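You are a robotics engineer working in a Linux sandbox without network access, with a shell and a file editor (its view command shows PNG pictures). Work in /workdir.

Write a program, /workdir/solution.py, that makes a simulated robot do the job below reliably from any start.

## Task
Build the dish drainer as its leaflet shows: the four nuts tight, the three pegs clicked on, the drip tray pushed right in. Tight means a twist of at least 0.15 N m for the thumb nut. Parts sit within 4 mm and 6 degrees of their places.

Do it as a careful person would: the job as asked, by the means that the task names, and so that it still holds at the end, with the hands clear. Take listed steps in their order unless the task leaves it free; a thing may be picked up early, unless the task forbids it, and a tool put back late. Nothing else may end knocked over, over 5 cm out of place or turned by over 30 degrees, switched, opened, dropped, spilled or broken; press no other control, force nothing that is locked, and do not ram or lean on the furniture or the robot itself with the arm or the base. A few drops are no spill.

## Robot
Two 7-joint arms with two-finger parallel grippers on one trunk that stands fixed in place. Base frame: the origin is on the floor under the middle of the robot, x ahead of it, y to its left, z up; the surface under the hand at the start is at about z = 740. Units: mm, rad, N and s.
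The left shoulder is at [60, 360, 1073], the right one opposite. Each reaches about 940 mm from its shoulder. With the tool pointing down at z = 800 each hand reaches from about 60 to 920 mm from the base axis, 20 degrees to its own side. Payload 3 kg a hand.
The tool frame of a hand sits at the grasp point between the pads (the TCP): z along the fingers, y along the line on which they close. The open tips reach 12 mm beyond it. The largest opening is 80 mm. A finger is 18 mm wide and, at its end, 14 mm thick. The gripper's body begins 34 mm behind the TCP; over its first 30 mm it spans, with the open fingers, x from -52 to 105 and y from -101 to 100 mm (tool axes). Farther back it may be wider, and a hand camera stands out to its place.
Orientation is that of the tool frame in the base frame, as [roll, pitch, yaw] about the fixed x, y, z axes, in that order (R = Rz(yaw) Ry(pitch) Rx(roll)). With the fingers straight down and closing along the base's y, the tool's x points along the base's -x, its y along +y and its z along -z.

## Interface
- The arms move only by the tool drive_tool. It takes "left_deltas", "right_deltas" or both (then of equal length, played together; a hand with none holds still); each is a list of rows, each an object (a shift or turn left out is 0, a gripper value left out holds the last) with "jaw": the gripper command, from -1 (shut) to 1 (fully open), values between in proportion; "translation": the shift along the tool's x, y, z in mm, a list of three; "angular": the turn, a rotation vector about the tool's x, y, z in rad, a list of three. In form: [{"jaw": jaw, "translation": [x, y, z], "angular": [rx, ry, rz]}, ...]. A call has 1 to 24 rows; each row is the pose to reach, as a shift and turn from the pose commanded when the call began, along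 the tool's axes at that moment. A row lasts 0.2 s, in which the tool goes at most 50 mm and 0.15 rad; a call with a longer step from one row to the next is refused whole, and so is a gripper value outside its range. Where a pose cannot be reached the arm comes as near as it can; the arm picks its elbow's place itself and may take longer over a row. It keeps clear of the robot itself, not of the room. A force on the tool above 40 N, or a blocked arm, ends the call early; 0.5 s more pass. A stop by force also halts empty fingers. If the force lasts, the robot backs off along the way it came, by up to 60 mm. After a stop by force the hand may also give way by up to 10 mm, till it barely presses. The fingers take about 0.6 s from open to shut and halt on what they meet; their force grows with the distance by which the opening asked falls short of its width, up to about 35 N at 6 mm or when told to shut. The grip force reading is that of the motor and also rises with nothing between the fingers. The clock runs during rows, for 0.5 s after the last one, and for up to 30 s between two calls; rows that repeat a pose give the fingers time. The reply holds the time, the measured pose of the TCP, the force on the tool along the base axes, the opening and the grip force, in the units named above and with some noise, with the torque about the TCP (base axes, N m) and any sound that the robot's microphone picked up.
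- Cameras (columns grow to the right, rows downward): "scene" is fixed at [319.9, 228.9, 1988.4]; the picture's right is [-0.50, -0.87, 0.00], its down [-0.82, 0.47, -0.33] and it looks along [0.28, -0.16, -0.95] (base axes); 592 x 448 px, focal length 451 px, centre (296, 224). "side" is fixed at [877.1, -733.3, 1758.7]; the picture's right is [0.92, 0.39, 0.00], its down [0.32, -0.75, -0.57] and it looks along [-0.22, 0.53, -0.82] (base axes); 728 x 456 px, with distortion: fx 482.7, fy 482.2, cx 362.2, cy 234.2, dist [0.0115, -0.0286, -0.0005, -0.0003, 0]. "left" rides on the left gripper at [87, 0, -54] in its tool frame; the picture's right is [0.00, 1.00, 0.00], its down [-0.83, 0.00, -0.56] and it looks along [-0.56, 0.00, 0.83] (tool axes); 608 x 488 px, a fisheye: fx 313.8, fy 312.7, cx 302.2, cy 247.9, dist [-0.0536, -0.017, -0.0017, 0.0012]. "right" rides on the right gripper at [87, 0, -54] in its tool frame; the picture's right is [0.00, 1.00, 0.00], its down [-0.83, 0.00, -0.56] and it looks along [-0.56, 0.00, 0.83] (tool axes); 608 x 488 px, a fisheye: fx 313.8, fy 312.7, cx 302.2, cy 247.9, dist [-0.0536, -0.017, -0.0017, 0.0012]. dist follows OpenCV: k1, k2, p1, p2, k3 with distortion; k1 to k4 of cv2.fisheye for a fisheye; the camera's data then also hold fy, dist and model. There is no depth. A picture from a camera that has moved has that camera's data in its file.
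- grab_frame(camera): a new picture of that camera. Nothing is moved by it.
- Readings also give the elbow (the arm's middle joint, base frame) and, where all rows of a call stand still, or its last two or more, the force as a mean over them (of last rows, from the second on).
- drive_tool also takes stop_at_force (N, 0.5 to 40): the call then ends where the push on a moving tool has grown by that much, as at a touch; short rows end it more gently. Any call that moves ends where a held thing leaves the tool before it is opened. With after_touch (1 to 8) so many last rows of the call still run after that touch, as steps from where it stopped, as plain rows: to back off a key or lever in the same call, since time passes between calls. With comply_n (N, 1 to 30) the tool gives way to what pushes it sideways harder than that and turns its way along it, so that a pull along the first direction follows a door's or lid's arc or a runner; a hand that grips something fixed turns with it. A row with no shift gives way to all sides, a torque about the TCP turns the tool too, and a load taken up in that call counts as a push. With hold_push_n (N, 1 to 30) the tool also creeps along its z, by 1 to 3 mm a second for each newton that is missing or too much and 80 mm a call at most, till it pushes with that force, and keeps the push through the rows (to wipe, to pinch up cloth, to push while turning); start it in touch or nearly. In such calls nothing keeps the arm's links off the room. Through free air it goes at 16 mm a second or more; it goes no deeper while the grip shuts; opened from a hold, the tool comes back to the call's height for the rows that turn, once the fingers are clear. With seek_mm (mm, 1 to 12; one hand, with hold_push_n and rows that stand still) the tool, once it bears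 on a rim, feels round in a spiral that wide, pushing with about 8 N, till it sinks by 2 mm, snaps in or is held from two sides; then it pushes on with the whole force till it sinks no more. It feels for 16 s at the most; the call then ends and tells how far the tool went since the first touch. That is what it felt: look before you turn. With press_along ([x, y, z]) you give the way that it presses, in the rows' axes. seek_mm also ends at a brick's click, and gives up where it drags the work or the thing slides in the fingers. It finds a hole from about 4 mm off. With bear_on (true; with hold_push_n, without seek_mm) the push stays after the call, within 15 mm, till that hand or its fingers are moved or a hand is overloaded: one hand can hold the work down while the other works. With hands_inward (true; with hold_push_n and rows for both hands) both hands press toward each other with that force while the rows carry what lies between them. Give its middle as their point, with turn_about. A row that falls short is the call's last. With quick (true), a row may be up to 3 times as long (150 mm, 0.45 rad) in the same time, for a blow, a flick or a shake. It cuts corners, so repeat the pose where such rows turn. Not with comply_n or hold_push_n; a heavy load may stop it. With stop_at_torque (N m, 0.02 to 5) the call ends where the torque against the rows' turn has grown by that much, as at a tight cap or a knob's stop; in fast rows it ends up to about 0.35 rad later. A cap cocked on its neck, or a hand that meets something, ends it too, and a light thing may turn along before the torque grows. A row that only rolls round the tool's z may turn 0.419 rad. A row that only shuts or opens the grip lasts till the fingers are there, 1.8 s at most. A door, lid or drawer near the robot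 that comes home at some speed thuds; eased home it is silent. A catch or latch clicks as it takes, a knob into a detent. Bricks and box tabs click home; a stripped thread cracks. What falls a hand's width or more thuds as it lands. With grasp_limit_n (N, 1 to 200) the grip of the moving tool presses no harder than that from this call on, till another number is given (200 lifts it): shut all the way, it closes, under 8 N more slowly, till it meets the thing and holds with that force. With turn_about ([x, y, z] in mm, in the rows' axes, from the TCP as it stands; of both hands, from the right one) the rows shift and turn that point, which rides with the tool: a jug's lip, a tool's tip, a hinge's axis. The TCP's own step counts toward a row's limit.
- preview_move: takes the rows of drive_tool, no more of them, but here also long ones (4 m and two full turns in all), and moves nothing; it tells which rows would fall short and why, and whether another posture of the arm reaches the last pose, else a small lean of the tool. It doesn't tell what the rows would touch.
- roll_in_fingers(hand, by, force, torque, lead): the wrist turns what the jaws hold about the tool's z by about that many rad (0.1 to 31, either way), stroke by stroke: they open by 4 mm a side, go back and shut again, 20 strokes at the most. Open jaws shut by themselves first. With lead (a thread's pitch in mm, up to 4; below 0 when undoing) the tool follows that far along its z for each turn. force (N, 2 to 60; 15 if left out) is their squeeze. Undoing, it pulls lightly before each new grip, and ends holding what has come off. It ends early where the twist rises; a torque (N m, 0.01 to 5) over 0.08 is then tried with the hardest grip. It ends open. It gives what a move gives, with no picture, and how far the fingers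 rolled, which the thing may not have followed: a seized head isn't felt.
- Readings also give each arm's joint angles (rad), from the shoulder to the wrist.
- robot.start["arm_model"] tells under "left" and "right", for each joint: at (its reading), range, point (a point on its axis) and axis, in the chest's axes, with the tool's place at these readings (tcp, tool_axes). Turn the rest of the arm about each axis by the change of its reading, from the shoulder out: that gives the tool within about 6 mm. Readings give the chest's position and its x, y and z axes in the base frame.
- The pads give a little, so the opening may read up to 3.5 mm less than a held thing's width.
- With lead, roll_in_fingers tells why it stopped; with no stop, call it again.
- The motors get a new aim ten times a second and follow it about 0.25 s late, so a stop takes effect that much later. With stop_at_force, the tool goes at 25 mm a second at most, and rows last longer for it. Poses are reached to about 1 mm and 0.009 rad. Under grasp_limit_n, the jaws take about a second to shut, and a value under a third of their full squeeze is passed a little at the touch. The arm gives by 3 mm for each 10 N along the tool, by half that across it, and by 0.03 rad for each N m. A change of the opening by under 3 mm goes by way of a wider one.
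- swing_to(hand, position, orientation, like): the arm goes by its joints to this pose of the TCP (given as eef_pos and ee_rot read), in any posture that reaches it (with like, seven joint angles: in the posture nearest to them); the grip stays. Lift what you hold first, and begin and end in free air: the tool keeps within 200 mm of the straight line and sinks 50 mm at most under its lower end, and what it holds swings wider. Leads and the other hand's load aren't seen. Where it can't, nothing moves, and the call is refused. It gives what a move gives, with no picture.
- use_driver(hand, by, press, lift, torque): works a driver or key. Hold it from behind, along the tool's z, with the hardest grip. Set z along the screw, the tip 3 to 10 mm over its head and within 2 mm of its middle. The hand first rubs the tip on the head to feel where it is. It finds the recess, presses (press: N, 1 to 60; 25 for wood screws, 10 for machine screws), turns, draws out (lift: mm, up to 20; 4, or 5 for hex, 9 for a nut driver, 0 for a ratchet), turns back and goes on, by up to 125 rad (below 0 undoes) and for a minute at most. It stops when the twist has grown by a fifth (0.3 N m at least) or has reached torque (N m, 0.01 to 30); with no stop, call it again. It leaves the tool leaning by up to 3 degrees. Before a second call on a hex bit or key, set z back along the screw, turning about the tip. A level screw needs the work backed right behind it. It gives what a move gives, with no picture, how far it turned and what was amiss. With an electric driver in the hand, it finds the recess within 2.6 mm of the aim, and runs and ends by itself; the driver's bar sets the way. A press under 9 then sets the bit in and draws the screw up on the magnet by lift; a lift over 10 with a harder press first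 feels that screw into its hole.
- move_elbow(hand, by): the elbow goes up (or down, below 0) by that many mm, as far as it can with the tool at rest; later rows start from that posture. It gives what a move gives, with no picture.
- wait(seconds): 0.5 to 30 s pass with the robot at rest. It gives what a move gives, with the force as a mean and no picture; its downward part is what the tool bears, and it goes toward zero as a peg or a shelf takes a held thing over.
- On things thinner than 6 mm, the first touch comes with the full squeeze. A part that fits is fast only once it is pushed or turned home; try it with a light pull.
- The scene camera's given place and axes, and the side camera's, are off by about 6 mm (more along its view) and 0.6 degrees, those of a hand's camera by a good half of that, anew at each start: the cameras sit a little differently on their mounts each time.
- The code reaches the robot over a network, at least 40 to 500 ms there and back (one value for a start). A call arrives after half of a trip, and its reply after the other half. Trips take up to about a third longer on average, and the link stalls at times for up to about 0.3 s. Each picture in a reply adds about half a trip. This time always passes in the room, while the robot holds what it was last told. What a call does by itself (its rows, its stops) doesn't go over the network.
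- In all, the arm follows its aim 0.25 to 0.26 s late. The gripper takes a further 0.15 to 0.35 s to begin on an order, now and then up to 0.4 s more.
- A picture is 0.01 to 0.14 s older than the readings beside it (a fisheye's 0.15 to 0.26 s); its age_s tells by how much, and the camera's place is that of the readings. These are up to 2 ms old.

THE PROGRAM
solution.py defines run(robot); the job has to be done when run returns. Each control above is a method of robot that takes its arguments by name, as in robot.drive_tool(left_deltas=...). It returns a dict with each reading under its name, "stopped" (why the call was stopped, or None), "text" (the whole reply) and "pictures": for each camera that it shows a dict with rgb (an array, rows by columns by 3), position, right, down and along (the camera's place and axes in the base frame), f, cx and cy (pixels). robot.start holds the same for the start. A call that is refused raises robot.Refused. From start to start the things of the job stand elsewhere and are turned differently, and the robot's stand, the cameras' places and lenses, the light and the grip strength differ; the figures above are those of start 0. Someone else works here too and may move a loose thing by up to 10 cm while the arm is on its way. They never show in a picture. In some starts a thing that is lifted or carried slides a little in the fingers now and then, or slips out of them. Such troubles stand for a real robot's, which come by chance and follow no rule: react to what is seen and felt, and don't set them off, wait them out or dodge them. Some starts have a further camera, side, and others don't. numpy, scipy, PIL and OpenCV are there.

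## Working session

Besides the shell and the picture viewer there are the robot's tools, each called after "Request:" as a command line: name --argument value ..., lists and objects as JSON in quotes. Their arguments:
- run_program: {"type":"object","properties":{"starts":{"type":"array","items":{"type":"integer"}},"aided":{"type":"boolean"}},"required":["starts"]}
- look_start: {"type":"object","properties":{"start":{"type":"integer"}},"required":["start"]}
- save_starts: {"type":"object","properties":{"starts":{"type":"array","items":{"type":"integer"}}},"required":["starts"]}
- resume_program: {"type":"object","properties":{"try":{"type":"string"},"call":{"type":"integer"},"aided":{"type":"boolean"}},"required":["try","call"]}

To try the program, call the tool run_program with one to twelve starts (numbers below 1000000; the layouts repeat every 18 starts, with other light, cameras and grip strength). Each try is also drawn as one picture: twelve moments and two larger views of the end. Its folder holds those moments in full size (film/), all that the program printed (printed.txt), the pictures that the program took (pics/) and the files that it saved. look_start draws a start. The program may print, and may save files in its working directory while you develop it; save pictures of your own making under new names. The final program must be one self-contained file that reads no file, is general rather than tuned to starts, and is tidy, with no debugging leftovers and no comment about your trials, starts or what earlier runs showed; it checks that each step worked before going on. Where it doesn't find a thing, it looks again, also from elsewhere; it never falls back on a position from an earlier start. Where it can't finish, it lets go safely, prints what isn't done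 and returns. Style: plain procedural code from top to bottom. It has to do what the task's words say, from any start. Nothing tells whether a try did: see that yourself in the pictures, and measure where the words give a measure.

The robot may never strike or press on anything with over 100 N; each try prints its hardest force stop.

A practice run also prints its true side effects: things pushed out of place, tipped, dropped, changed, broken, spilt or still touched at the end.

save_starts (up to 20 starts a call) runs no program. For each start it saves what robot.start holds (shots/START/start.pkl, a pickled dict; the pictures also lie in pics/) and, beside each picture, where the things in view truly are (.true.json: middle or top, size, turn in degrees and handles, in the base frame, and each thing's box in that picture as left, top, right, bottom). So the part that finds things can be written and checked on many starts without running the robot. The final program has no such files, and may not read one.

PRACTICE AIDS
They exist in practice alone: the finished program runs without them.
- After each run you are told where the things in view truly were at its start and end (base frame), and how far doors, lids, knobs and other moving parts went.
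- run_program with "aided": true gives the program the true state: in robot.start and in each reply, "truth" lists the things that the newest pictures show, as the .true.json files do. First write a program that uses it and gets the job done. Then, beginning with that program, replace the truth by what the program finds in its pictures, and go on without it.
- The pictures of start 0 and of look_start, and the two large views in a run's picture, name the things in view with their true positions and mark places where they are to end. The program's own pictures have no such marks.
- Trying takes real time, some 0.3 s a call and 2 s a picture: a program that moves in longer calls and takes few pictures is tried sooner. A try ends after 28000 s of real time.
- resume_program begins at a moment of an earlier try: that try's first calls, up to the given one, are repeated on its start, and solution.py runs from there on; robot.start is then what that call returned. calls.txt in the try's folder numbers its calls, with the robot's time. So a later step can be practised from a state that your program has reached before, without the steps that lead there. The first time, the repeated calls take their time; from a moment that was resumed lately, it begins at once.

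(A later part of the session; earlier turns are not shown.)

Request:
run_program --starts '[12,3,1,6]' --aided true

```text
start 12: the program ran to its end; ended at 1263 s after 502 calls; force stops 0; side effects: none; picture: runs/026_start12/film.png
truly, at the start (base frame, mm): drainer frame middle [502.0, -79.0, 776.0], turned -22.0 degrees; drainer drip tray middle [383.0, 348.0, 760.0], turned -92.0 degrees; square post middle [641.0, -340.0, 831.0], turned -90.0 degrees; square post middle [640.0, -430.0, 831.0], turned -90.0 degrees; square post middle [721.0, -340.0, 831.0], turned -90.0 degrees; square post middle [720.0, -430.0, 831.0], turned -90.0 degrees; upper basket middle [624.0, 340.0, 774.0], turned -92.0 degrees; drainer cutlery cup middle [523.0, -349.0, 798.0], turned 154.0 degrees; thumb nut middle [337.0, -292.0, 757.0], turned -147.0 degrees; thumb nut middle [322.0, -405.0, 757.0], turned -170.0 degrees; thumb nut middle [391.0, -450.0, 757.0], turned -177.0 degrees; thumb nut middle [448.0, -595.0, 749.0], turned -39.0 degrees; glass peg middle [425.0, -354.0, 779.0], turned -164.0 degrees; glass peg middle [445.0, -432.0, 779.0], turned 44.0 degrees; glass peg middle [507.0, -461.0, 779.0], turned -176.0 degrees; parts board middle [540.0, -409.0, 759.0], turned -90.0 degrees
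truly, at the end (base frame, mm): drainer frame middle [568.0, -70.0, 776.0], turned -91.0 degrees; drainer drip tray middle [552.0, -42.0, 752.0], turned -91.0 degrees; square post middle [651.0, -183.0, 853.0], turned -1.0 degrees; square post middle [481.0, -180.0, 854.0], turned -91.0 degrees; square post middle [655.0, 98.0, 853.0], turned 87.0 degrees; square post middle [485.0, 100.0, 853.0], turned 179.0 degrees; upper basket middle [559.0, -41.0, 917.0], turned -91.0 degrees; drainer cutlery cup middle [566.0, -215.0, 807.0], turned -91.0 degrees; thumb nut middle [335.0, -296.0, 757.0], turned -147.0 degrees; thumb nut middle [655.0, 98.0, 935.0], turned 91.0 degrees; thumb nut middle [391.0, -450.0, 757.0], turned -177.0 degrees; thumb nut middle [448.0, -595.0, 749.0], turned -39.0 degrees; glass peg middle [425.0, -354.0, 779.0], turned -164.0 degrees; glass peg middle [445.0, -432.0, 779.0], turned 44.0 degrees; glass peg middle [507.0, -461.0, 779.0], turned -176.0 degrees; parts board middle [540.0, -409.0, 759.0], turned -90.0 degrees
Setback: the tray is no longer where it was seen.
Setback: the left hand did not get to its place.
Setback: the left hand did not get to its place.
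Setback: the left hand did not get to its place.
Setback: the left hand did not get to its place.
Setback: the left hand did not get to its place.
Not done: peg, peg, peg, nut, nut, nut

start 3: the program ran to its end; ended at 914 s after 383 calls; force stops 0; side effects: none; picture: runs/026_start3/film.png
truly, at the start (base frame, mm): drainer frame middle [578.0, -35.0, 776.0], turned 26.0 degrees; drainer drip tray middle [454.0, 377.0, 760.0], turned -85.0 degrees; square post middle [689.0, -295.0, 831.0], turned -90.0 degrees; square post middle [689.0, -385.0, 831.0], turned -90.0 degrees; square post middle [769.0, -295.0, 831.0], turned -90.0 degrees; square post middle [769.0, -385.0, 831.0], turned -90.0 degrees; upper basket middle [694.0, 397.0, 774.0], turned -85.0 degrees; drainer cutlery cup middle [669.0, -464.0, 798.0], turned -3.0 degrees; thumb nut middle [377.0, -276.0, 757.0], turned 175.0 degrees; thumb nut middle [389.0, -329.0, 757.0], turned -32.0 degrees; thumb nut middle [317.0, -305.0, 749.0], turned -75.0 degrees; thumb nut middle [393.0, -398.0, 757.0], turned 98.0 degrees; glass peg middle [504.0, -253.0, 779.0], turned -75.0 degrees; glass peg middle [489.0, -360.0, 779.0], turned -90.0 degrees; glass peg middle [513.0, -422.0, 779.0], turned -117.0 degrees; parts board middle [589.0, -365.0, 759.0], turned -90.0 degrees
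truly, at the end (base frame, mm): drainer frame middle [579.0, -27.0, 776.0], turned -72.0 degrees; drainer drip tray middle [557.0, -6.0, 752.0], turned -72.0 degrees; square post middle [533.0, -160.0, 853.0], turned 18.0 degrees; square post middle [695.0, -107.0, 853.0], turned -72.0 degrees; square post middle [609.0, 160.0, 853.0], turned 108.0 degrees; square post middle [447.0, 107.0, 853.0], turned -162.0 degrees; upper basket middle [563.0, -2.0, 916.0], turned -72.0 degrees; drainer cutlery cup middle [625.0, -166.0, 807.0], turned 108.0 degrees; thumb nut middle [377.0, -276.0, 757.0], turned 175.0 degrees; thumb nut middle [389.0, -329.0, 757.0], turned -32.0 degrees; thumb nut middle [317.0, -305.0, 749.0], turned -75.0 degrees; thumb nut middle [393.0, -398.0, 757.0], turned 98.0 degrees; glass peg middle [504.0, -253.0, 779.0], turned -75.0 degrees; glass peg middle [489.0, -360.0, 779.0], turned -90.0 degrees; glass peg middle [513.0, -422.0, 779.0], turned -117.0 degrees; parts board middle [589.0, -365.0, 759.0], turned -90.0 degrees
Setback: the tray does not lie before the frame.
Setback: the tray does not lie before the frame.
Setback: the tray does not lie before the frame.
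Setback: the left hand did not get to its place.
Setback: the left hand did not get to its place.
Setback: the left hand did not get to its place.
Setback: the left hand did not get to its place.
Setback: the left hand did not get to its place.
Not done: peg, peg, peg, nut, nut, nut, nut
Setback: the left hand did not get to its place.

start 1: the program ran to its end; ended at 1571 s after 666 calls; force stops 0; side effects: none; picture: runs/026_start1/film.png
truly, at the start (base frame, mm): drainer frame middle [579.0, -3.0, 776.0], turned -13.0 degrees; drainer drip tray middle [450.0, 382.0, 760.0], turned -175.0 degrees; square post middle [689.0, -245.0, 831.0], turned -90.0 degrees; square post middle [689.0, -335.0, 831.0], turned -90.0 degrees; square post middle [769.0, -245.0, 831.0], turned -90.0 degrees; square post middle [769.0, -335.0, 831.0], turned -90.0 degrees; upper basket middle [699.0, 413.0, 774.0], turned -89.0 degrees; drainer cutlery cup middle [615.0, -283.0, 798.0], turned 130.0 degrees; thumb nut middle [399.0, -262.0, 757.0], turned 88.0 degrees; thumb nut middle [331.0, -300.0, 749.0], turned 85.0 degrees; thumb nut middle [441.0, -389.0, 757.0], turned -65.0 degrees; thumb nut middle [531.0, -519.0, 749.0], turned 27.0 degrees; glass peg middle [506.0, -245.0, 779.0], turned 178.0 degrees; glass peg middle [516.0, -304.0, 779.0], turned 77.0 degrees; glass peg middle [497.0, -363.0, 779.0], turned 5.0 degrees; parts board middle [589.0, -315.0, 759.0], turned -90.0 degrees
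truly, at the end (base frame, mm): drainer frame middle [575.0, -15.0, 776.0], turned -81.0 degrees; drainer drip tray middle [555.0, 11.0, 752.0], turned -81.0 degrees; square post middle [509.0, -139.0, 853.0], turned -83.0 degrees; square post middle [676.0, -113.0, 853.0], turned 9.0 degrees; square post middle [632.0, 165.0, 853.0], turned 98.0 degrees; square post middle [465.0, 137.0, 853.0], turned -173.0 degrees; upper basket middle [562.0, 11.0, 916.0], turned -81.0 degrees; drainer cutlery cup middle [599.0, -158.0, 807.0], turned 99.0 degrees; thumb nut middle [676.0, -113.0, 935.0], turned 89.0 degrees; thumb nut middle [509.0, -139.0, 935.0], turned 174.0 degrees; thumb nut middle [465.0, 137.0, 935.0], turned -27.0 degrees; thumb nut middle [632.0, 165.0, 935.0], turned 67.0 degrees; glass peg middle [454.0, 70.0, 956.0], turned 97.0 degrees; glass peg middle [466.0, -4.0, 956.0], turned 101.0 degrees; glass peg middle [478.0, -78.0, 956.0], turned 15.0 degrees; parts board middle [579.0, 411.0, 744.0], turned -89.0 degrees
Setback: the tray is no longer where it was seen.
Setback: the left hand did not get to its place.

start 6: the program ran to its end; ended at 1154 s after 439 calls; force stops 0; side effects: none; picture: runs/026_start6/film.png
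truly, at the start (base frame, mm): drainer frame middle [538.0, 65.0, 776.0], turned 27.0 degrees; drainer drip tray middle [413.0, 433.0, 760.0], turned -173.0 degrees; square post middle [689.0, -245.0, 831.0], turned -90.0 degrees; square post middle [689.0, -335.0, 831.0], turned -90.0 degrees; square post middle [769.0, -245.0, 831.0], turned -90.0 degrees; square post middle [769.0, -335.0, 831.0], turned -90.0 degrees; upper basket middle [690.0, 435.0, 774.0], turned -95.0 degrees; drainer cutlery cup middle [682.0, -427.0, 798.0], turned -66.0 degrees; thumb nut middle [361.0, -151.0, 749.0], turned -107.0 degrees; thumb nut middle [409.0, -290.0, 757.0], turned -90.0 degrees; thumb nut middle [340.0, -313.0, 749.0], turned -62.0 degrees; thumb nut middle [368.0, -405.0, 757.0], turned -124.0 degrees; glass peg middle [509.0, -143.0, 771.0], turned -83.0 degrees; glass peg middle [475.0, -280.0, 779.0], turned -100.0 degrees; glass peg middle [482.0, -400.0, 779.0], turned -12.0 degrees; parts board middle [570.0, 445.0, 744.0], turned -95.0 degrees
truly, at the end (base frame, mm): drainer frame middle [573.0, 29.0, 776.0], turned -90.0 degrees; drainer drip tray middle [558.0, 58.0, 752.0], turned -90.0 degrees; square post middle [487.0, -83.0, 853.0], turned -90.0 degrees; square post middle [657.0, -83.0, 853.0], turned 0.0 degrees; square post middle [659.0, 197.0, 853.0], turned -90.0 degrees; square post middle [489.0, 198.0, 853.0], turned 180.0 degrees; upper basket middle [565.0, 56.0, 917.0], turned -90.0 degrees; drainer cutlery cup middle [572.0, -115.0, 807.0], turned 89.0 degrees; thumb nut middle [361.0, -151.0, 749.0], turned -107.0 degrees; thumb nut middle [414.0, -296.0, 757.0], turned -89.0 degrees; thumb nut middle [338.0, -313.0, 749.0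], turned -61.0 degrees; thumb nut middle [375.0, -411.0, 757.0], turned -123.0 degrees; glass peg middle [556.0, -311.0, 779.0], turned -66.0 degrees; glass peg middle [480.0, -285.0, 779.0], turned -99.0 degrees; glass peg middle [489.0, -405.0, 779.0], turned -11.0 degrees; parts board middle [570.0, 445.0, 744.0], turned -95.0 degrees
Setback: the fingers met something on their way to the nut.
Setback: the left hand did not get to its place.
Setback: the left hand did not get to its place.
Setback: the left hand did not get to its place.
Setback: the left hand did not get to its place.
Not done: peg, peg, peg, nut, nut, nut, nut
```

```bash
cd /workdir && ls && wc -l src/*.py && ls runs | tail -12
```

```text
mk.sh
pics
runs
shots
solution.py
src
src_v0
src_v1
start0
tools
view
   56 src/0_base0.py
  105 src/a_head.py
   93 src/b_shapes.py
  127 src/c_arm.py
  213 src/c_see.py
  210 src/d_move.py
  310 src/e_find.py
  226 src/f_handle.py
   77 src/fit.py
  376 src/g_steps.py
   85 src/z_dev.py
 1878 total
024_start1
024_start12
024_start3
024_start6
025_start1
025_start12
025_start3
025_start6
026_start1
026_start12
026_start3
026_start6
```

```bash
cd /workdir && cat src/a_head.py src/c_arm.py src/d_move.py
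```

```text
"""Builds the dish drainer in the order of its leaflet: frame, tray, cup, posts, basket, nuts, pegs.

Poses are 4 x 4 matrices in the base frame (mm).  Every part is found by fitting its outline to
the pictures of the hand cameras, and is looked at again before it is gripped, in the fingers, and
in its place.
"""
import cv2
import numpy as np
from scipy.spatial import ConvexHull
from scipy.spatial.distance import cdist
from scipy.spatial.transform import Rotation

SIDE = {'right': -1, 'left': 1}
STRETCHED_ELBOW = 0.7  # rad; with less bend the arm is at the end of its reach
ARM_FOOT = 110.0  # kept free round the axis of an arm's foot
BOARD = 8.0  # the thickness of the boards on which the parts are laid out
CEILING = 1075.0  # over the table the tool stays below this, clear of anything that hangs there
PARKED = np.array([450.0, 430.0, 1075.0])  # where the idle hand waits, on its own side
CELL = 3.0  # the table's maps have cells of this size
GRID = np.stack(np.meshgrid(np.arange(180, 1080, CELL), np.arange(-750, 750, CELL), indexing='ij'), -1)

S = {}  # what is known in this run: readings, camera corrections, the poses of the things


class Trouble(Exception):
    """A step that could not be done."""


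# ---------------------------------------------------------------- geometry

def unit(v):
    return np.asarray(v, float) / np.linalg.norm(v)


def shift(x=0.0, y=0.0, z=0.0):
    T = np.eye(4)
    T[:3, 3] = x, y, z
    return T


def turn(x=0.0, y=0.0, z=0.0):
    """The turn by this rotation vector, in degrees."""
    T = np.eye(4)
    T[:3, :3] = Rotation.from_rotvec([x, y, z], degrees=True).as_matrix()
    return T


def framed(origin, axes):
    T = shift(*origin)
    T[:3, :3] = np.transpose(axes)
    return T


def inv(T):
    return np.linalg.inv(T)


def apply(T, points):
    return np.asarray(points, float) @ T[:3, :3].T + T[:3, 3]


def spot(T):
    return T[:3, 3].copy()


def placed(T, point):
    """The orientation of T at another point."""
    T = T.copy()
    T[:3, 3] = point
    return T


def raised(T, height):
    return shift(z=height) @ T


def rotvec(T):
    return Rotation.from_matrix(T[:3, :3]).as_rotvec()


def heading(T):
    return np.degrees(np.arctan2(T[1, 0] - T[0, 1], T[0, 0] + T[1, 1]))


def lean(T):
    return np.degrees(np.arccos(np.clip(T[2, 2], -1, 1)))


def wrap(angle, period=360):
    return (angle + period / 2) % period - period / 2


def apart(A, B):
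    """How far two poses are from each other, in mm and degrees."""
    return np.linalg.norm(spot(A) - spot(B)), np.degrees(np.linalg.norm(rotvec(inv(A) @ B)))


def between(A, B, share):
    return placed(A @ turn(*np.degrees(rotvec(inv(A) @ B)) * share), spot(A) + (spot(B) - spot(A)) * share)


def pointing(yaw, pitch=0.0, roll=0.0):
    """A tool orientation: down, its camera behind it as seen along yaw, its tip pitched forward."""
    return turn(z=yaw) @ turn(y=-pitch) @ turn(x=roll) @ np.diag([-1.0, 1.0, -1.0, 1.0])


# ---------------------------------------------------------------- what an arm can reach and what it would touch

def forward(hand, q):
    """The tool poses for these rows of joint angles, with a point and the axis of each joint."""
    arm, start = S['robot'].start['arm_model'][hand], S['robot'].start
    point, axis = np.array(arm['point']), np.array(arm['axis'])
    twist = np.zeros((7, 4, 4))
    twist[:, :3, :3], twist[:, :3, 3] = np.cross(np.eye(3), axis[:, None]), np.cross(point, axis)
    angle = (q - arm['at']).T[:, :, None, None]
    links = np.eye(4) + np.sin(angle) * twist[:, None] + (1 - np.cos(angle)) * (twist @ twist)[:, None]
    T = framed(start['chest position'], start['chest axes'])
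    for k in range(7):
        T = links[k] = T @ links[k]
    points = np.einsum('knij,kj->nki', links[..., :3, :3], point) + links[..., :3, 3].transpose(1, 0, 2)
    return T @ framed(arm['tcp'], arm['tool_axes']), points, np.einsum('knij,kj->nki', links[..., :3, :3], axis)


def postures(hand, goals):
    """The joint angles, elbow up, for these tool poses, and how much play (rad) the arm has left in each."""
    goals = np.asarray(goals)
    low, high = np.transpose(S['robot'].start['arm_model'][hand]['range'])
    low[3] = STRETCHED_ELBOW
    q = np.tile([0, 0.2, 0, 2.0, 0, 1.0, 0], (len(goals), 1))
    centre = (low[6] + high[6]) / 2
    for step in range(16):
        T, points, axes = forward(hand, q)
        error = np.hstack([(goals[:, :3, 3] - T[:, :3, 3]) / 300,
                           Rotation.from_matrix(goals[:, :3, :3] @ T[:, :3, :3].transpose(0, 2, 1)).as_rotvec()])
        if step == 0:
            out = goals[:, :3, 3] - points[:, 0]
            q[:, 0] = np.arctan2(out[:, 1], out[:, 0]) * axes[:, 0, 2]
            q[:, 6] = (error[:, 5] - q[:, 0] * axes[:, 0, 2]) * axes[:, 6, 2]
            continue
        J = np.concatenate([np.cross(axes, T[:, None, :3, 3] - points) / 300, axes], 2)
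        relief = (np.maximum(low + 0.5 - q, 0) - np.maximum(q - high + 0.5, 0)) * 0.6 * (6 < step < 13)
        rest = error[..., None] - J.transpose(0, 2, 1) @ relief[..., None]
        change = relief + (J @ np.linalg.solve(J.transpose(0, 2, 1) @ J + 0.001 * np.eye(6), rest))[..., 0]
        q += change / np.maximum(1, np.abs(change).max(1, keepdims=True) / 0.35)
        q[:, 6] = centre + wrap(q[:, 6] - centre, 2 * np.pi)
    swivel = np.abs(np.sin(q[:, 1]) * np.sin(q[:, 2]))
    play = np.minimum(np.minimum(q - low, high - q).min(1), 0.55 - swivel)
    return q, play - 30 * np.linalg.norm(error, axis=1)


def shoulder(hand):
    return forward(hand, np.zeros((1, 7)))[1][0, 0]


def cloud(kind):
    """Points all over a part, in its own axes."""
    if kind not in S['clouds']:
        points = []
        for piece in SHAPES[kind]:
            faces = piece[ConvexHull(piece).simplices]
            steps = np.linspace(0, 1, int(np.linalg.norm(np.ptp(piece, axis=0)) / 5) + 2)[:, None, None, None]
            points.append((faces + steps * (np.roll(faces, 1, axis=1) - faces)).reshape(-1, 3))
        points = np.vstack(points)
        S['clouds'][kind] = points[np.unique(np.round(points / 5), axis=0, return_index=True)[1]]
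    return S['clouds'][kind]


def points_of(things):
    return np.vstack([np.zeros((0, 3))] + [apply(thing['pose'], cloud(thing['kind'])) for thing in things])


def middle(thing):
    return apply(thing['pose'], MIDDLE[thing['kind']])


def on_map(name, points):
    """The values of one of the table's maps under these points."""
    cells = np.clip(np.round((points[..., :2] - GRID[0, 0]) / CELL).astype(int), 0, np.array(GRID.shape[:2]) - 1)
    return S[name][cells[..., 0], cells[..., 1]]


def ground(points, margin=0):
    """The height of the table, or of a board that is within the margin, under these points."""
    return S['table'] + BOARD * (on_map('off_boards', points) < margin)


def hand_boxes(width):
    """The fingers (the first four) and the body of a hand as (x0, x1, y0, y1, z0, z1) in the tool's axes."""
    y = width / 2
    return np.array([(-9, 9, y, y + 15, -7, 12), (-9, 9, -y - 15, -y, -7, 12),
                     (-11, 11, y + 5, y + 25, -34, -7), (-11, 11, -y - 25, -y - 5, -34, -7),
                     (-21, 21, -102, 102, -50, -34), (-32, 32, -102, 102, -100, -50), (-52, -20, -25, 25, -76, -40),
                     (75, 110, -22, 22, -80, -44), (20, 100, -15, 15, -110, -65), (-50, 50, -50, 50, -265, -100)], float)


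def gap_to_boxes(points, boxes):
    outside = np.maximum(np.maximum(boxes[:, None, ::2] - points, points - boxes[:, None, 1::2]), 0)
    return np.sqrt(np.einsum('bpk,bpk->bp', outside, outside).min(initial=1e6))


def trial(hand, poses, width, things, load=None):
    """For each tool pose: the play left to the arm, the least gap that the arm and its load keep to
    these things, the table, its own foot and the idle hand, and how far the hand sticks out of the room known to be free."""
    q, play = postures(hand, poses)
    joints = forward(hand, q)[1]
    points, boxes, home = points_of(things), hand_boxes(width), shoulder(hand)
    body = np.vstack([block(*box) for box in boxes[4:]])
    tips = np.vstack([block(*box) for box in boxes[:2]])
    gap, out = np.zeros(len(q)), np.zeros(len(q))
    for k in np.flatnonzero(play > -0.2):
        T = poses[k]
        own, corners, ends = apply(inv(T), points), apply(T, body), apply(T, tips)
        forearm = joints[k, 5] + np.outer([0, 0.25, 0.5], joints[k, 3] - joints[k, 5])
        gaps = [gap_to_boxes(own[(np.abs(own - [20, 0, -120]) < [140, 140, 180]).all(1)], boxes),
                cdist(forearm, points).min(initial=1e3) - 70, forearm[:, 2].min() - 70 - S['table'],
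                (corners[:, 2] - ground(corners, 20)).min(), 5 * (ends[:, 2] - ground(ends, -8)).min(),
                np.linalg.norm((corners - home)[:, :2], axis=1).min() - ARM_FOOT,
                np.linalg.norm(joints[k, 5, :2] - PARKED[:2] * [1, -SIDE[hand]]) - 240]
        if load:
            bounds = np.stack([cloud(load['kind']).min(0), cloud(load['kind']).max(0)], 1).ravel()
            gaps.append(gap_to_boxes(apply(load['grip'], own), bounds[None]))
            corners = np.vstack([corners, apply(T @ inv(load['grip']), block(*bounds))])
        gap[k], out[k] = min(gaps), on_map('off_room', corners).max()
    return play, gap, out


def effort(hand, poses, width, things, load=None):
    """For each tool pose, how awkward it is to work there: 0 if easy, infinite if it can't be done."""
    play, gap, out = trial(hand, poses, width, things, load)
    beyond = np.maximum(-SIDE[hand] * np.asarray(poses)[:, 1, 3] - 100, 0)
    cost = 6 * np.maximum(0.35 - play, 0) + 3 * np.maximum(1 - gap / 20, 0) ** 2 + out / 20 + beyond / 150
    return np.where((play > 0.05) & (gap > 2), cost, np.inf)

# ---------------------------------------------------------------- moving the hands

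CAMERA = np.array([86.5, 0.0, -53.7])
GAZE = np.array([-0.562, 0.0, 0.827])


def tool(hand, reading=None):
    reading = reading or S['reading']
    T = shift(*reading[hand + '_eef_pos'])
    T[:3, :3] = Rotation.from_euler('xyz', reading[hand + '_ee_rot']).as_matrix()
    return T


def force(hand):
    return np.array(S['reading'].get(hand + '_mean force') or S['reading'][hand + '_wrist_force'])


def opening(hand):
    return S['reading'][hand + '_gripper_width']


def others(*excepted):
    return [thing for thing in S['things'] if not any(thing is other for other in excepted)]


def aim(hand):
    """The pose last commanded, unless the arm has ended up elsewhere."""
    far, angle = apart(S['aim'][hand], tool(hand))
    return S['aim'][hand] if far < 1.8 and angle < 0.8 else tool(hand)


def call(name, **arguments):
    """Runs one of the robot's controls and keeps track of what the hands hold.  Tells why it stopped, or None."""
    try:
        S['reading'] = getattr(S['robot'], name)(**arguments)
    except S['robot'].Refused as refusal:
        raise Trouble('a move was refused: %s' % refusal)
    stopped, load = S['reading']['stopped'], S['load']
    if load:
        load['pose'] = tool(S['hand']) @ inv(load['grip'])
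        if not load['style']['narrow'] / 3 < opening(S['hand']) < load['style']['narrow'] + 8:
            S['load'], load['lost'] = None, True
            raise Trouble('the %s slipped out of the fingers' % load['kind'])
    return stopped


def drive(hand, poses, width=None, **options):
    """One call of drive_tool through these poses.  Tells why it stopped, or None."""
    start = aim(hand)
    rows, last = [], np.zeros(3)
    for T in poses:
        angular = rotvec(inv(start) @ T)
        if angular @ last < 0 and np.linalg.norm(last) > 2:
            angular -= 2 * np.pi * unit(angular)
        rows.append({'translation': spot(inv(start) @ T).tolist(), 'angular': angular.tolist()})
        last = angular
    if width is not None:
        rows = [dict(row, jaw=float(np.clip(width / 40 - 1, -1, 1))) for row in rows]
    stopped = call('drive_tool', **{hand + '_deltas': rows}, **options)
    S['aim'][hand] = tool(hand) if stopped or 'hold_push_n' in options or 'comply_n' in options else poses[-1]
    return stopped


def follow(hand, poses, width=None, **options):
    """Drives through any number of poses.  Tells why it stopped, or None."""
    for k in range(0, len(poses), 24):
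        stopped = drive(hand, poses[k:k + 24], width, **options)
        if stopped:
            return stopped
    return None


def move(hand, *goals, stride=45.0, swing=8.0, width=None, rest=0, **options):
    """Goes in straight lines through the goals.  Tells why it stopped, or None."""
    poses = [T for a, b in zip((aim(hand),) + goals, goals) for T in resampled([a, b], stride, swing, True)]
    return follow(hand, poses + [goals[-1]] * rest, width, **options)


def route(hand, goal):
    """Tool poses that lead round by the joints to the goal, well over everything in between."""
    start, load = aim(hand), S['load']
    q = np.array([S['reading'][hand + '_joint angles'], postures(hand, [goal])[0][0]])
    count = int(max(apart(start, goal)[0] / 25, np.abs(q[1] - q[0]).max() / 0.12)) + 4
    share = np.linspace(0, 1, count + 1)
    poses = forward(hand, q[0] + np.outer(share, q[1] - q[0]))[0]
    poses = [between(start @ inv(poses[0]) @ T, goal @ inv(poses[-1]) @ T, s) for T, s in zip(poses, share)]
    home = shoulder(hand)[:2]
    radius = np.interp(share, [0, 1], [np.linalg.norm(spot(T)[:2] - home) for T in (start, goal)])
    track = np.array([home + r * unit(spot(T)[:2] - home) for T, r in zip(poses, radius)])
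    aside = np.outer(np.sin(np.pi * share) ** 0.7, unit((track[-1] - track[0] + 1e-6)[::-1] * [1, -1]))
    height = np.interp(share, [0, 1], [start[2, 3], goal[2, 3]])
    scene = max(opening(hand), 40), others(load), load
    _, end_gaps, end_out = trial(hand, [start, goal], *scene)
    hang = max(12, start[2, 3] - points_of([load])[:, 2].min()) if load else 12
    safe = max(S['table'] + 135 + hang, S['floor']) if apart(start, goal)[0] > 60 else 0
    best = (np.inf, None)
    for top in sorted(np.arange(height.min(), max(CEILING, height.min()) + 1, 25), key=lambda z: (z < safe, abs(z - safe))):
        for detour in (0, 70, -70, 140, -140):
            path = [placed(T, [*xy, max(z, top)]) for T, xy, z in zip(poses, track + detour * aside, height)]
            path = resampled([start] + path + [goal], 15, 8)
            play, gap, out = trial(hand, path, *scene)
            away = np.array([[np.hypot(*(spot(T) - spot(end))[:2]) + apart(T, end)[1] for end in (start, goal)] for T in path])
            wanted = np.minimum((end_gaps - 2 + np.maximum(away - 10, 0) / 3).min(1), 23)
            strain = 300 * max(0.03 - play[2:-2].min(initial=1), 0)
            fault = max((wanted - gap).max(), 0) + strain + max(out.max() - end_out.max() - 5, 0) / 5
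            if fault == 0:
                return path
            if (gap > np.minimum(wanted - 3, 5)).all() and strain < 20:
                best = min(best, (fault, path), key=lambda item: item[0])
    if best[1] is None:
        raise Trouble('there is no free way for the %s hand' % hand)
    return best[1]


def resampled(path, stride, swing, gentle=False):
    """A path as even steps of at most this shift and turn; if gentle, with shorter ones at its ends."""
    length = np.cumsum([0] + [max(np.divide(apart(a, b), (stride, swing))) + 1e-6 for a, b in zip(path, path[1:])])
    count = int(length[-1]) + 1
    speed = np.array([0.25, 0.6] + [1.0] * (count - 1) + [0.6, 0.25]) if gentle and count > 1 else np.ones(count)
    where = np.interp(np.cumsum(speed) / speed.sum() * length[-1], length, np.arange(len(path)))
    index = np.minimum(where.astype(int), len(path) - 2)
    return [between(path[k], path[k + 1], at - k) for k, at in zip(index, where)]


def travel(hand, goal, width=None):
    """Brings the hand, with what it holds, through free air to the goal; the other one makes room first."""
    if S['hand'] != hand:
        park()
        S['hand'] = hand
    pace = (25, 4.5) if S['load'] and S['load']['kind'] in ('frame', 'basket', 'tray') else (45, 8)
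    poses = resampled([aim(hand)] + route(hand, goal), *pace, True) + [goal]
    for leg in np.array_split(poses, (len(poses) + 23) // 24):
        drive(hand, leg, width)
        raise_elbow(hand)
        far, angle = apart(tool(hand), leg[-1])
        if far > 8 or angle > 4:
            raise Trouble('the %s hand did not get to its place' % hand)


def raise_elbow(hand):
    """Brings back an elbow that has swung out sideways."""
    elbow = forward(hand, postures(hand, [tool(hand)])[0])[1][0, 3]
    miss = elbow - S['reading'][hand + '_elbow']
    if np.linalg.norm(miss) > 50:
        call('move_elbow', hand=hand, by=float(max(miss[2], 0) + 10))


def park():
    travel(S['hand'], placed(pointing(0), PARKED * [1, SIDE[S['hand']], 1]))


def settle(hand, goal, point=(0, 0, 0), within=0.6, tries=4):
    """Corrects the arm until this point of the tool is where the goal puts it."""
    for attempt in range(tries):
        now = tool(hand)
        miss = apply(goal, point) - apply(now, point)
        if apart(now, goal)[1] > 0.8 and attempt < 2:
            target = goal @ inv(now) @ aim(hand)
        elif np.linalg.norm(miss * [1, 1, 0.5]) > within:
            target = shift(*miss * (0.7 if np.linalg.norm(miss) < 1.5 else 1)) @ aim(hand)
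        else:
            return
        move(hand, target, stride=10, swing=3, rest=2)


def grip(hand, width, **options):
    drive(hand, [aim(hand)] * 3, width, **options)
    return opening(hand)


def looking(target, distance, yaw, pitch=0.0):
    """The tool pose from which its camera has the target in the middle of the picture."""
    T = pointing(yaw, pitch)
    return placed(T, np.asarray(target, float) - apply(T, CAMERA + distance * GAZE))


def in_sight(camera, target, things):
    """Whether none of these things is near the line from the camera to the target."""
    points = points_of(things) - target
    along = np.clip(points @ unit(camera - target), 25, np.linalg.norm(camera - target))
    return np.linalg.norm(points - np.outer(along, unit(camera - target)), axis=1).min(initial=99) > 14


def hand_for(point):
    return S['hand'] if S['load'] or abs(point[1]) < 150 else 'left' if point[1] > 0 else 'right'


def views(target, distance, subject=None, pitches=(0, 0), hand=None):
    """Pictures of a point, each from a free place on another side of it."""
    hand, load, pics = hand or hand_for(target), S['load'], []
    options = np.array([(distance * far, yaw, tilt) for far in (1, 1.35, 1.8) for yaw in range(0, 360, 20)
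                        for tilt in (-25, -12, 0, 12, 25, 38)])
    poses = np.array([looking(target, *option) for option in options])
    q, play = postures(hand, poses)
    usable = np.flatnonzero((play > 0.1) & (poses[:, 2, 3] > S['floor']) & (poses[:, 2, 3] < CEILING))
    base = 4 * np.maximum(0.3 - play, 0) + 4 * np.maximum(-0.3 - q[:, 1], 0) + 1.5 * options[:, 0] / distance
    _, gap, out = trial(hand, poses[usable], 80, others(load), load)
    base[usable] += out / 20 + [2.5 * (not in_sight(apply(T, CAMERA), target, others(load, subject))) for T in poses[usable]]
    usable = usable[gap > 20]
    if not len(usable):
        raise Trouble('the %s hand finds no place to look from' % hand)
    for pitch in pitches:
        cost = base + 0.2 * np.abs(q - S['reading'][hand + '_joint angles']).sum(1) + np.abs(options[:, 2] - pitch) / 25
        for pic in pics:
            cost += 3 * np.maximum(poses[:, :2, 1] @ pic['tool'][:2, 1], 0) ** 2
            cost += 50 * np.maximum(poses[:, :3, :3] @ GAZE @ pic['axes'][2] - 0.8, 0)
        travel(hand, poses[usable[cost[usable].argmin()]], None if load else 80)
        pics.append(picture(hand))
    return pics
```

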